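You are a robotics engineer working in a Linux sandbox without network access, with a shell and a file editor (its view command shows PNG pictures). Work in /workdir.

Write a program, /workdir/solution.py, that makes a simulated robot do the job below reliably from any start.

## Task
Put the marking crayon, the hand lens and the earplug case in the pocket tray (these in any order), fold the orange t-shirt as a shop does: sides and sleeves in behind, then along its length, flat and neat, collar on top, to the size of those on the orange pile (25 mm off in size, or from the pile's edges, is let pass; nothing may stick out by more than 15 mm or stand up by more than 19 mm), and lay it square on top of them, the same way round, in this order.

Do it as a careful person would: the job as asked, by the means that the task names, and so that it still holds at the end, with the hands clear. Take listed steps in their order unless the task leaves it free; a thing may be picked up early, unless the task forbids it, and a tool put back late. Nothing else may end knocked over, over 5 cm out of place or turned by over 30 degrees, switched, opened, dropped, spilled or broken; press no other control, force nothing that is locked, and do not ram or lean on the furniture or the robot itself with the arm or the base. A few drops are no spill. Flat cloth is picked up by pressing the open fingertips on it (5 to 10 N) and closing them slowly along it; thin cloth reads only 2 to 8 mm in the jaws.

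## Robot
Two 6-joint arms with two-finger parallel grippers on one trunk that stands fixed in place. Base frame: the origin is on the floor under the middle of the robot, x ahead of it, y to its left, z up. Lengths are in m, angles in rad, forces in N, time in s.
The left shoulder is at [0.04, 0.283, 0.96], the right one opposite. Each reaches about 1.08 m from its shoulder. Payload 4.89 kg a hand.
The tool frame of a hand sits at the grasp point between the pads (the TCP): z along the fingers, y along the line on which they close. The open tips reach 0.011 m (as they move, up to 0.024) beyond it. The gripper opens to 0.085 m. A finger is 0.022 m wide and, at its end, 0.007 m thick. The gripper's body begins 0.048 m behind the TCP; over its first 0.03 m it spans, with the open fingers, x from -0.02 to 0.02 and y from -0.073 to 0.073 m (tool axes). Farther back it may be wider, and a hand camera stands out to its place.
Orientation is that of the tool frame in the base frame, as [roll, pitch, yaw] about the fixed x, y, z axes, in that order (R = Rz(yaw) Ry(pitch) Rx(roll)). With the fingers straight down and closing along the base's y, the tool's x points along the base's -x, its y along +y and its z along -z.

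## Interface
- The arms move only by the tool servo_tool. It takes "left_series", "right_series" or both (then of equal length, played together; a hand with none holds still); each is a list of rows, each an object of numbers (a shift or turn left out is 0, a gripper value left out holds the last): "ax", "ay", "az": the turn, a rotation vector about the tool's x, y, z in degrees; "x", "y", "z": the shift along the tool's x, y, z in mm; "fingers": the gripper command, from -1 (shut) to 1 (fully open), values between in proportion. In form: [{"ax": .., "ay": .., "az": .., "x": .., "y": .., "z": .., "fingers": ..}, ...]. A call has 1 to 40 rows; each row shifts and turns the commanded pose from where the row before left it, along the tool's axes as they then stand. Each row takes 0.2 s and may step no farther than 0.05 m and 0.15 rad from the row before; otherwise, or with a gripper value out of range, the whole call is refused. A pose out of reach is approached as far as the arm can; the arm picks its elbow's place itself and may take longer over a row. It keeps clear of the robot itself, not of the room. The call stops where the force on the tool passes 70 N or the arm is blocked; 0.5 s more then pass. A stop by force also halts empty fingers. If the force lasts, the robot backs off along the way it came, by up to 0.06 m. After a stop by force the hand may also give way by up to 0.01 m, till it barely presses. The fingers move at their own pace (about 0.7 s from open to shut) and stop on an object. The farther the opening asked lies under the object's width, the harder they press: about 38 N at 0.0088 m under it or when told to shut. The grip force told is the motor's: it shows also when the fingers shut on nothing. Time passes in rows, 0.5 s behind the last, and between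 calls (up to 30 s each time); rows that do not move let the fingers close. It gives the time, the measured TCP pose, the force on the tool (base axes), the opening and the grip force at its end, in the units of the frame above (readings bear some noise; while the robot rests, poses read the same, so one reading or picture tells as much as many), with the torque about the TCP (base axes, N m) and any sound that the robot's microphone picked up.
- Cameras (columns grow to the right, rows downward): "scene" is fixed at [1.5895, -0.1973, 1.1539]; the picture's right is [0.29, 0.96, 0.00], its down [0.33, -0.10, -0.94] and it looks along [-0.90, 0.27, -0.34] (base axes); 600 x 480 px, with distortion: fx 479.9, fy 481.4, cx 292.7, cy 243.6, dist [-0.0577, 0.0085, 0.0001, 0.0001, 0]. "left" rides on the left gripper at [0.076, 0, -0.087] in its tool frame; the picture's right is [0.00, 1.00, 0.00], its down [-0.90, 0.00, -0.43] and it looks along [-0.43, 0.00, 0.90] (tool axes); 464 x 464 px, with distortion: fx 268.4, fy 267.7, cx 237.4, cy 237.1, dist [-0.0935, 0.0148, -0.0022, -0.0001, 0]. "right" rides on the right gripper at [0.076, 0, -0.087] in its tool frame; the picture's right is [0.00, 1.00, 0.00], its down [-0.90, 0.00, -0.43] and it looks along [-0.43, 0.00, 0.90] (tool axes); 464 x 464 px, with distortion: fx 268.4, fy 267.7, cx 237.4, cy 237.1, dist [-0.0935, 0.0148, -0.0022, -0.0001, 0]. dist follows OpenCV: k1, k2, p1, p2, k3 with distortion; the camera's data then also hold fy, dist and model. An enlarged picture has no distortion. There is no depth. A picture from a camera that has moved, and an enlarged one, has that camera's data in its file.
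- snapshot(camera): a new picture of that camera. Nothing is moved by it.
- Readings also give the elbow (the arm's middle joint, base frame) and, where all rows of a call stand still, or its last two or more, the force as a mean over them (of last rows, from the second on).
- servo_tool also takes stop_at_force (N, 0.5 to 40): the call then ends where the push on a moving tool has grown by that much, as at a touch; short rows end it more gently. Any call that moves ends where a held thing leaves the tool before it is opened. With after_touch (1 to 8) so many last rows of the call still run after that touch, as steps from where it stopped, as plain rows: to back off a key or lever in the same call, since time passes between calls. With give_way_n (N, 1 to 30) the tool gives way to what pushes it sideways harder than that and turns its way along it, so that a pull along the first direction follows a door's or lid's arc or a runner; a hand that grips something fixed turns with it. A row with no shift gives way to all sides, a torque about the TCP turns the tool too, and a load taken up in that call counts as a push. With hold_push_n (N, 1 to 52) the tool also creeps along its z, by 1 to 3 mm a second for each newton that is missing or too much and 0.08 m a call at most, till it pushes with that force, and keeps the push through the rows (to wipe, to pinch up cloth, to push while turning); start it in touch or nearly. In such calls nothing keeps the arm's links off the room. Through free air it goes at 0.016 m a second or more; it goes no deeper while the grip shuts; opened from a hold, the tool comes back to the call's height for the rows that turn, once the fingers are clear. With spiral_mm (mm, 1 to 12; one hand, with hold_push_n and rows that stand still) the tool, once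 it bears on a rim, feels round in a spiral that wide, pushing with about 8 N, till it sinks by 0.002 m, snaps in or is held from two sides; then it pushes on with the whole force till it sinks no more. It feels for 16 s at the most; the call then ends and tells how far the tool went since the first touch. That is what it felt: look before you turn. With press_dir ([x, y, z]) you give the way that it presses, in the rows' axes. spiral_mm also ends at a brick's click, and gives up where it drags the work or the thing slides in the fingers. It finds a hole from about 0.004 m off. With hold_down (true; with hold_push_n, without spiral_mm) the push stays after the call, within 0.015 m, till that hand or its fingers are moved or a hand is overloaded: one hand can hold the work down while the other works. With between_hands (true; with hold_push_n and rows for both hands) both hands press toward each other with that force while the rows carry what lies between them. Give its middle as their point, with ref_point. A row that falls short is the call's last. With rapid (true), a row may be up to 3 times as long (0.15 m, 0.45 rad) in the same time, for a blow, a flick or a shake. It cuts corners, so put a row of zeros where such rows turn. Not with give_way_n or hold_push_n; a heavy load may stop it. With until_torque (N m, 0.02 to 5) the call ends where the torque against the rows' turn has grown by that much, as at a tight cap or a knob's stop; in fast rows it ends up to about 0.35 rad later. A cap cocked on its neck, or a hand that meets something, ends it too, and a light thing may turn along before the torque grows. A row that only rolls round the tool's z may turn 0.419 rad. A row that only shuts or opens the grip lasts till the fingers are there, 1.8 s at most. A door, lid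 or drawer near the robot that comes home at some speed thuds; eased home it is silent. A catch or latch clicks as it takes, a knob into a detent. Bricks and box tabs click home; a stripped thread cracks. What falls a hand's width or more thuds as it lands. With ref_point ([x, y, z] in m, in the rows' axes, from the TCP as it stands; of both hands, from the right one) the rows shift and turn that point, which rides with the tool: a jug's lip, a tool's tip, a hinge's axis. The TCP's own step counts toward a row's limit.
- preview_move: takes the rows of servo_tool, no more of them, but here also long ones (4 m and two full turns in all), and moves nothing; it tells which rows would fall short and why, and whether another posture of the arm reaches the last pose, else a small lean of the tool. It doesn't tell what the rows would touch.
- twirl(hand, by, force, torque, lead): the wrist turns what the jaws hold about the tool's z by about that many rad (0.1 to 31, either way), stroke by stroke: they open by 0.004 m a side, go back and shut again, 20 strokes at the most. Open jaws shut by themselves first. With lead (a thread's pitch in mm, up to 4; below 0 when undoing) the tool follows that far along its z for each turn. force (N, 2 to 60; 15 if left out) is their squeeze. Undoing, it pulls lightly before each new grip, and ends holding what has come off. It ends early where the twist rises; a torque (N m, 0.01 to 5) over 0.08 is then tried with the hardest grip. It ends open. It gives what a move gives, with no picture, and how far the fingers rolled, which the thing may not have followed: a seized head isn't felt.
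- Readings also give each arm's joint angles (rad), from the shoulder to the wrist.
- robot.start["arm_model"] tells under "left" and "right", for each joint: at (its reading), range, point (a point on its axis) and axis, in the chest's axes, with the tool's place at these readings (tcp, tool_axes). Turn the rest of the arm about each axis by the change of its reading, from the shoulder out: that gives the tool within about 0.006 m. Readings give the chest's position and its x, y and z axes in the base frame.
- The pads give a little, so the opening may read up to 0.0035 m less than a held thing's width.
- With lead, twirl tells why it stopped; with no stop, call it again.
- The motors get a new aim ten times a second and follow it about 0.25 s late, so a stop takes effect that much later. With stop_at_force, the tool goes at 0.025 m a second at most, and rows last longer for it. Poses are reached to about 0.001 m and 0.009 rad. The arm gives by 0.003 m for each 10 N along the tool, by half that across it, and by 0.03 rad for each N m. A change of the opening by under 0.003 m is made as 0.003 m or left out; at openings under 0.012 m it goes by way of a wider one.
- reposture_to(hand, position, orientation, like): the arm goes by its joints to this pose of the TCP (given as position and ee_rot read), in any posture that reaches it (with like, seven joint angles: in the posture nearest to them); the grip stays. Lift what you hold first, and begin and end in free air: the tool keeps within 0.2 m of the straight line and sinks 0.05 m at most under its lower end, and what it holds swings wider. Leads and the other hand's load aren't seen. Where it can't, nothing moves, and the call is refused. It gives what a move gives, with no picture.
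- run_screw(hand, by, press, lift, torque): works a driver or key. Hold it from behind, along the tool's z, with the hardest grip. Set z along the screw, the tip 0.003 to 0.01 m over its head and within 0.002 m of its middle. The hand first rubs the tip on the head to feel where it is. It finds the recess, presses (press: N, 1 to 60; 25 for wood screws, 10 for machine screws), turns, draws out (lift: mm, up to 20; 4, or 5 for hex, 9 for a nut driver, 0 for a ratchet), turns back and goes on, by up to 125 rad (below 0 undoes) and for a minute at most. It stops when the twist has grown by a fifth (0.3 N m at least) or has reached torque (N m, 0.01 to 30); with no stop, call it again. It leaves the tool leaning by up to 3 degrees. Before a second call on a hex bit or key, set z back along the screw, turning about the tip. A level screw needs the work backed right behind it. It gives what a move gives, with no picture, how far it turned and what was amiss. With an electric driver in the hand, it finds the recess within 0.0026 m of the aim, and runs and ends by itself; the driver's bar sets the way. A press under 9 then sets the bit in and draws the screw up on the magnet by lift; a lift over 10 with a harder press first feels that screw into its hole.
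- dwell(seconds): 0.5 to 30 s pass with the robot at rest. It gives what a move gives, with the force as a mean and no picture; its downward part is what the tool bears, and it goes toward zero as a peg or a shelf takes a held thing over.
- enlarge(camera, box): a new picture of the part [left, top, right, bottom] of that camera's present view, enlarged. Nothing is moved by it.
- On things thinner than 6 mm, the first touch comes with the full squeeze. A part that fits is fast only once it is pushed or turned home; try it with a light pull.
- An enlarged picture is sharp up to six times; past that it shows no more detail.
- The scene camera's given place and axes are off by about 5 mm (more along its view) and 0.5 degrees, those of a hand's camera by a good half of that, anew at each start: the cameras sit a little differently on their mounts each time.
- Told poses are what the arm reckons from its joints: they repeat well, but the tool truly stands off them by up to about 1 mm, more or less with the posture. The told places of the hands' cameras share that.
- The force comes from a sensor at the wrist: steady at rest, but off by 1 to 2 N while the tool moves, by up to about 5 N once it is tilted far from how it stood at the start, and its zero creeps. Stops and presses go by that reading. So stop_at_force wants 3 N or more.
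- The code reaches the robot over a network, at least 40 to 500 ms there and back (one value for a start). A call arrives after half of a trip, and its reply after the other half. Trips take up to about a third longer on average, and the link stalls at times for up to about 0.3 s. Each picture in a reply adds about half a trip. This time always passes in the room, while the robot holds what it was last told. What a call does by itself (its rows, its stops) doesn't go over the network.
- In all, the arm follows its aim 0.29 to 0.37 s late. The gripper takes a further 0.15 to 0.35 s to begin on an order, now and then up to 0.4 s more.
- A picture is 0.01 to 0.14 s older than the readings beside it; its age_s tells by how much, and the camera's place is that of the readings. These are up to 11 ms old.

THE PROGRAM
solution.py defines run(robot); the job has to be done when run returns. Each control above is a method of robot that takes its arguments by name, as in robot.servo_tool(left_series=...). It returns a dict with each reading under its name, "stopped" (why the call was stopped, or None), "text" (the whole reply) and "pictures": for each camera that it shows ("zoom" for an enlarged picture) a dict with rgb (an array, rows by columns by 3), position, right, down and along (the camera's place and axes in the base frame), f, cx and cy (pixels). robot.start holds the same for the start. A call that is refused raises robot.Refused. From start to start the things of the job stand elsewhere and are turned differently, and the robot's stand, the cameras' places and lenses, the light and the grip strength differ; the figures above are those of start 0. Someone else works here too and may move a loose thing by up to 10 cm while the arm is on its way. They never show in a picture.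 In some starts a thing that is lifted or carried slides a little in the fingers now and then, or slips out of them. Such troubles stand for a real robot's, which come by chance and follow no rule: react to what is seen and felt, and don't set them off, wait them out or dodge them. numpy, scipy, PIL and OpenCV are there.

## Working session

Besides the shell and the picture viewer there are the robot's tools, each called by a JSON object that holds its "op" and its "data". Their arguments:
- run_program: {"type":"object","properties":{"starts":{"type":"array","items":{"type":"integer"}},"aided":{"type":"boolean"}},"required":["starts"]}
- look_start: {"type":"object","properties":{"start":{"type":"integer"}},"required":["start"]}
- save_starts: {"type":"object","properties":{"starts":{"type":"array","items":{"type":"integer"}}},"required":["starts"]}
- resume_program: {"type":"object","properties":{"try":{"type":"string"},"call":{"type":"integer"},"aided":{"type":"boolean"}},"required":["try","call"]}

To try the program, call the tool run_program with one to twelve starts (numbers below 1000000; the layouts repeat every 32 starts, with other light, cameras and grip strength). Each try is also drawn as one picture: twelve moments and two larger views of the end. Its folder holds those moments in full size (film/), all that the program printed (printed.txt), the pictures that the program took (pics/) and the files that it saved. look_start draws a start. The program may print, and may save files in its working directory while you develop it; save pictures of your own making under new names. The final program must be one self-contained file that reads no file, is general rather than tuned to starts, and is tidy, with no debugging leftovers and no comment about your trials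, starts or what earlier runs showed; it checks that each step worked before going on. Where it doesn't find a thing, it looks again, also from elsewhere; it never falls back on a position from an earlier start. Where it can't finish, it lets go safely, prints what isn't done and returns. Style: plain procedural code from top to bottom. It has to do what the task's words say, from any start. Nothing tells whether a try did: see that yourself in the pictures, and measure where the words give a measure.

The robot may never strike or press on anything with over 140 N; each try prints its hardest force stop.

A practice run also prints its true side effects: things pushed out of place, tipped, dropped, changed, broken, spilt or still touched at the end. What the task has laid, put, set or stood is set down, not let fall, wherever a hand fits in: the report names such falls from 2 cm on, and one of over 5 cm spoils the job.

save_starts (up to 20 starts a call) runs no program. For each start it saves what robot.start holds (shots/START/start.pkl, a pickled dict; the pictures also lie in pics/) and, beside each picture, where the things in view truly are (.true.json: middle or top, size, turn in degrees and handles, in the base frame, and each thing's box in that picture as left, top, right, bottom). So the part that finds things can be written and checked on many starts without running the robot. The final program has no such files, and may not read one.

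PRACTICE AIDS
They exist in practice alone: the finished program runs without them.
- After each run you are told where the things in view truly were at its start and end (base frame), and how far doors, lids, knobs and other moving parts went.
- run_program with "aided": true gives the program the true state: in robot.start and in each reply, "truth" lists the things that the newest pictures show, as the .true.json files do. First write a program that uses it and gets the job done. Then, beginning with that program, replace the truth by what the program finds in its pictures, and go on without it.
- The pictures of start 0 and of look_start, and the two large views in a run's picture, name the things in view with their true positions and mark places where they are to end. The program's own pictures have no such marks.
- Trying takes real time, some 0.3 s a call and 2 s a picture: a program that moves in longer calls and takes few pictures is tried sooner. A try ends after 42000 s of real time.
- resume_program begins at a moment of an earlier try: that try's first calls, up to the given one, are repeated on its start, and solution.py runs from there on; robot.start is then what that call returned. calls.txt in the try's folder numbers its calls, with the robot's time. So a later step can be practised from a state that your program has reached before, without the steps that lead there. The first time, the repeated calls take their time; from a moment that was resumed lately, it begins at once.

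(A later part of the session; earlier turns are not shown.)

View /workdir/tmp/prof.png

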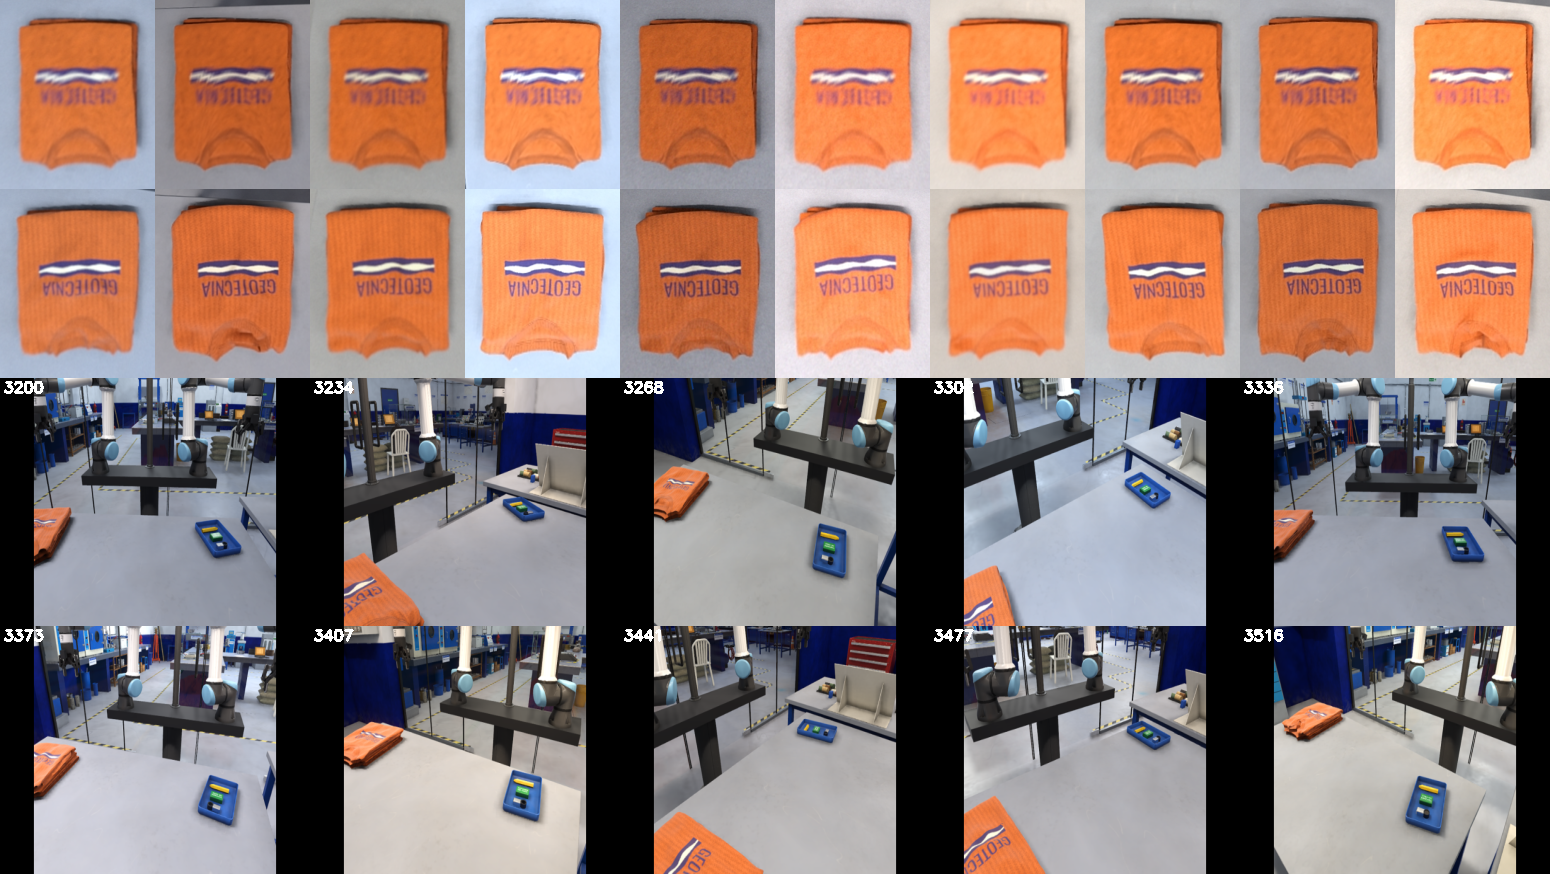

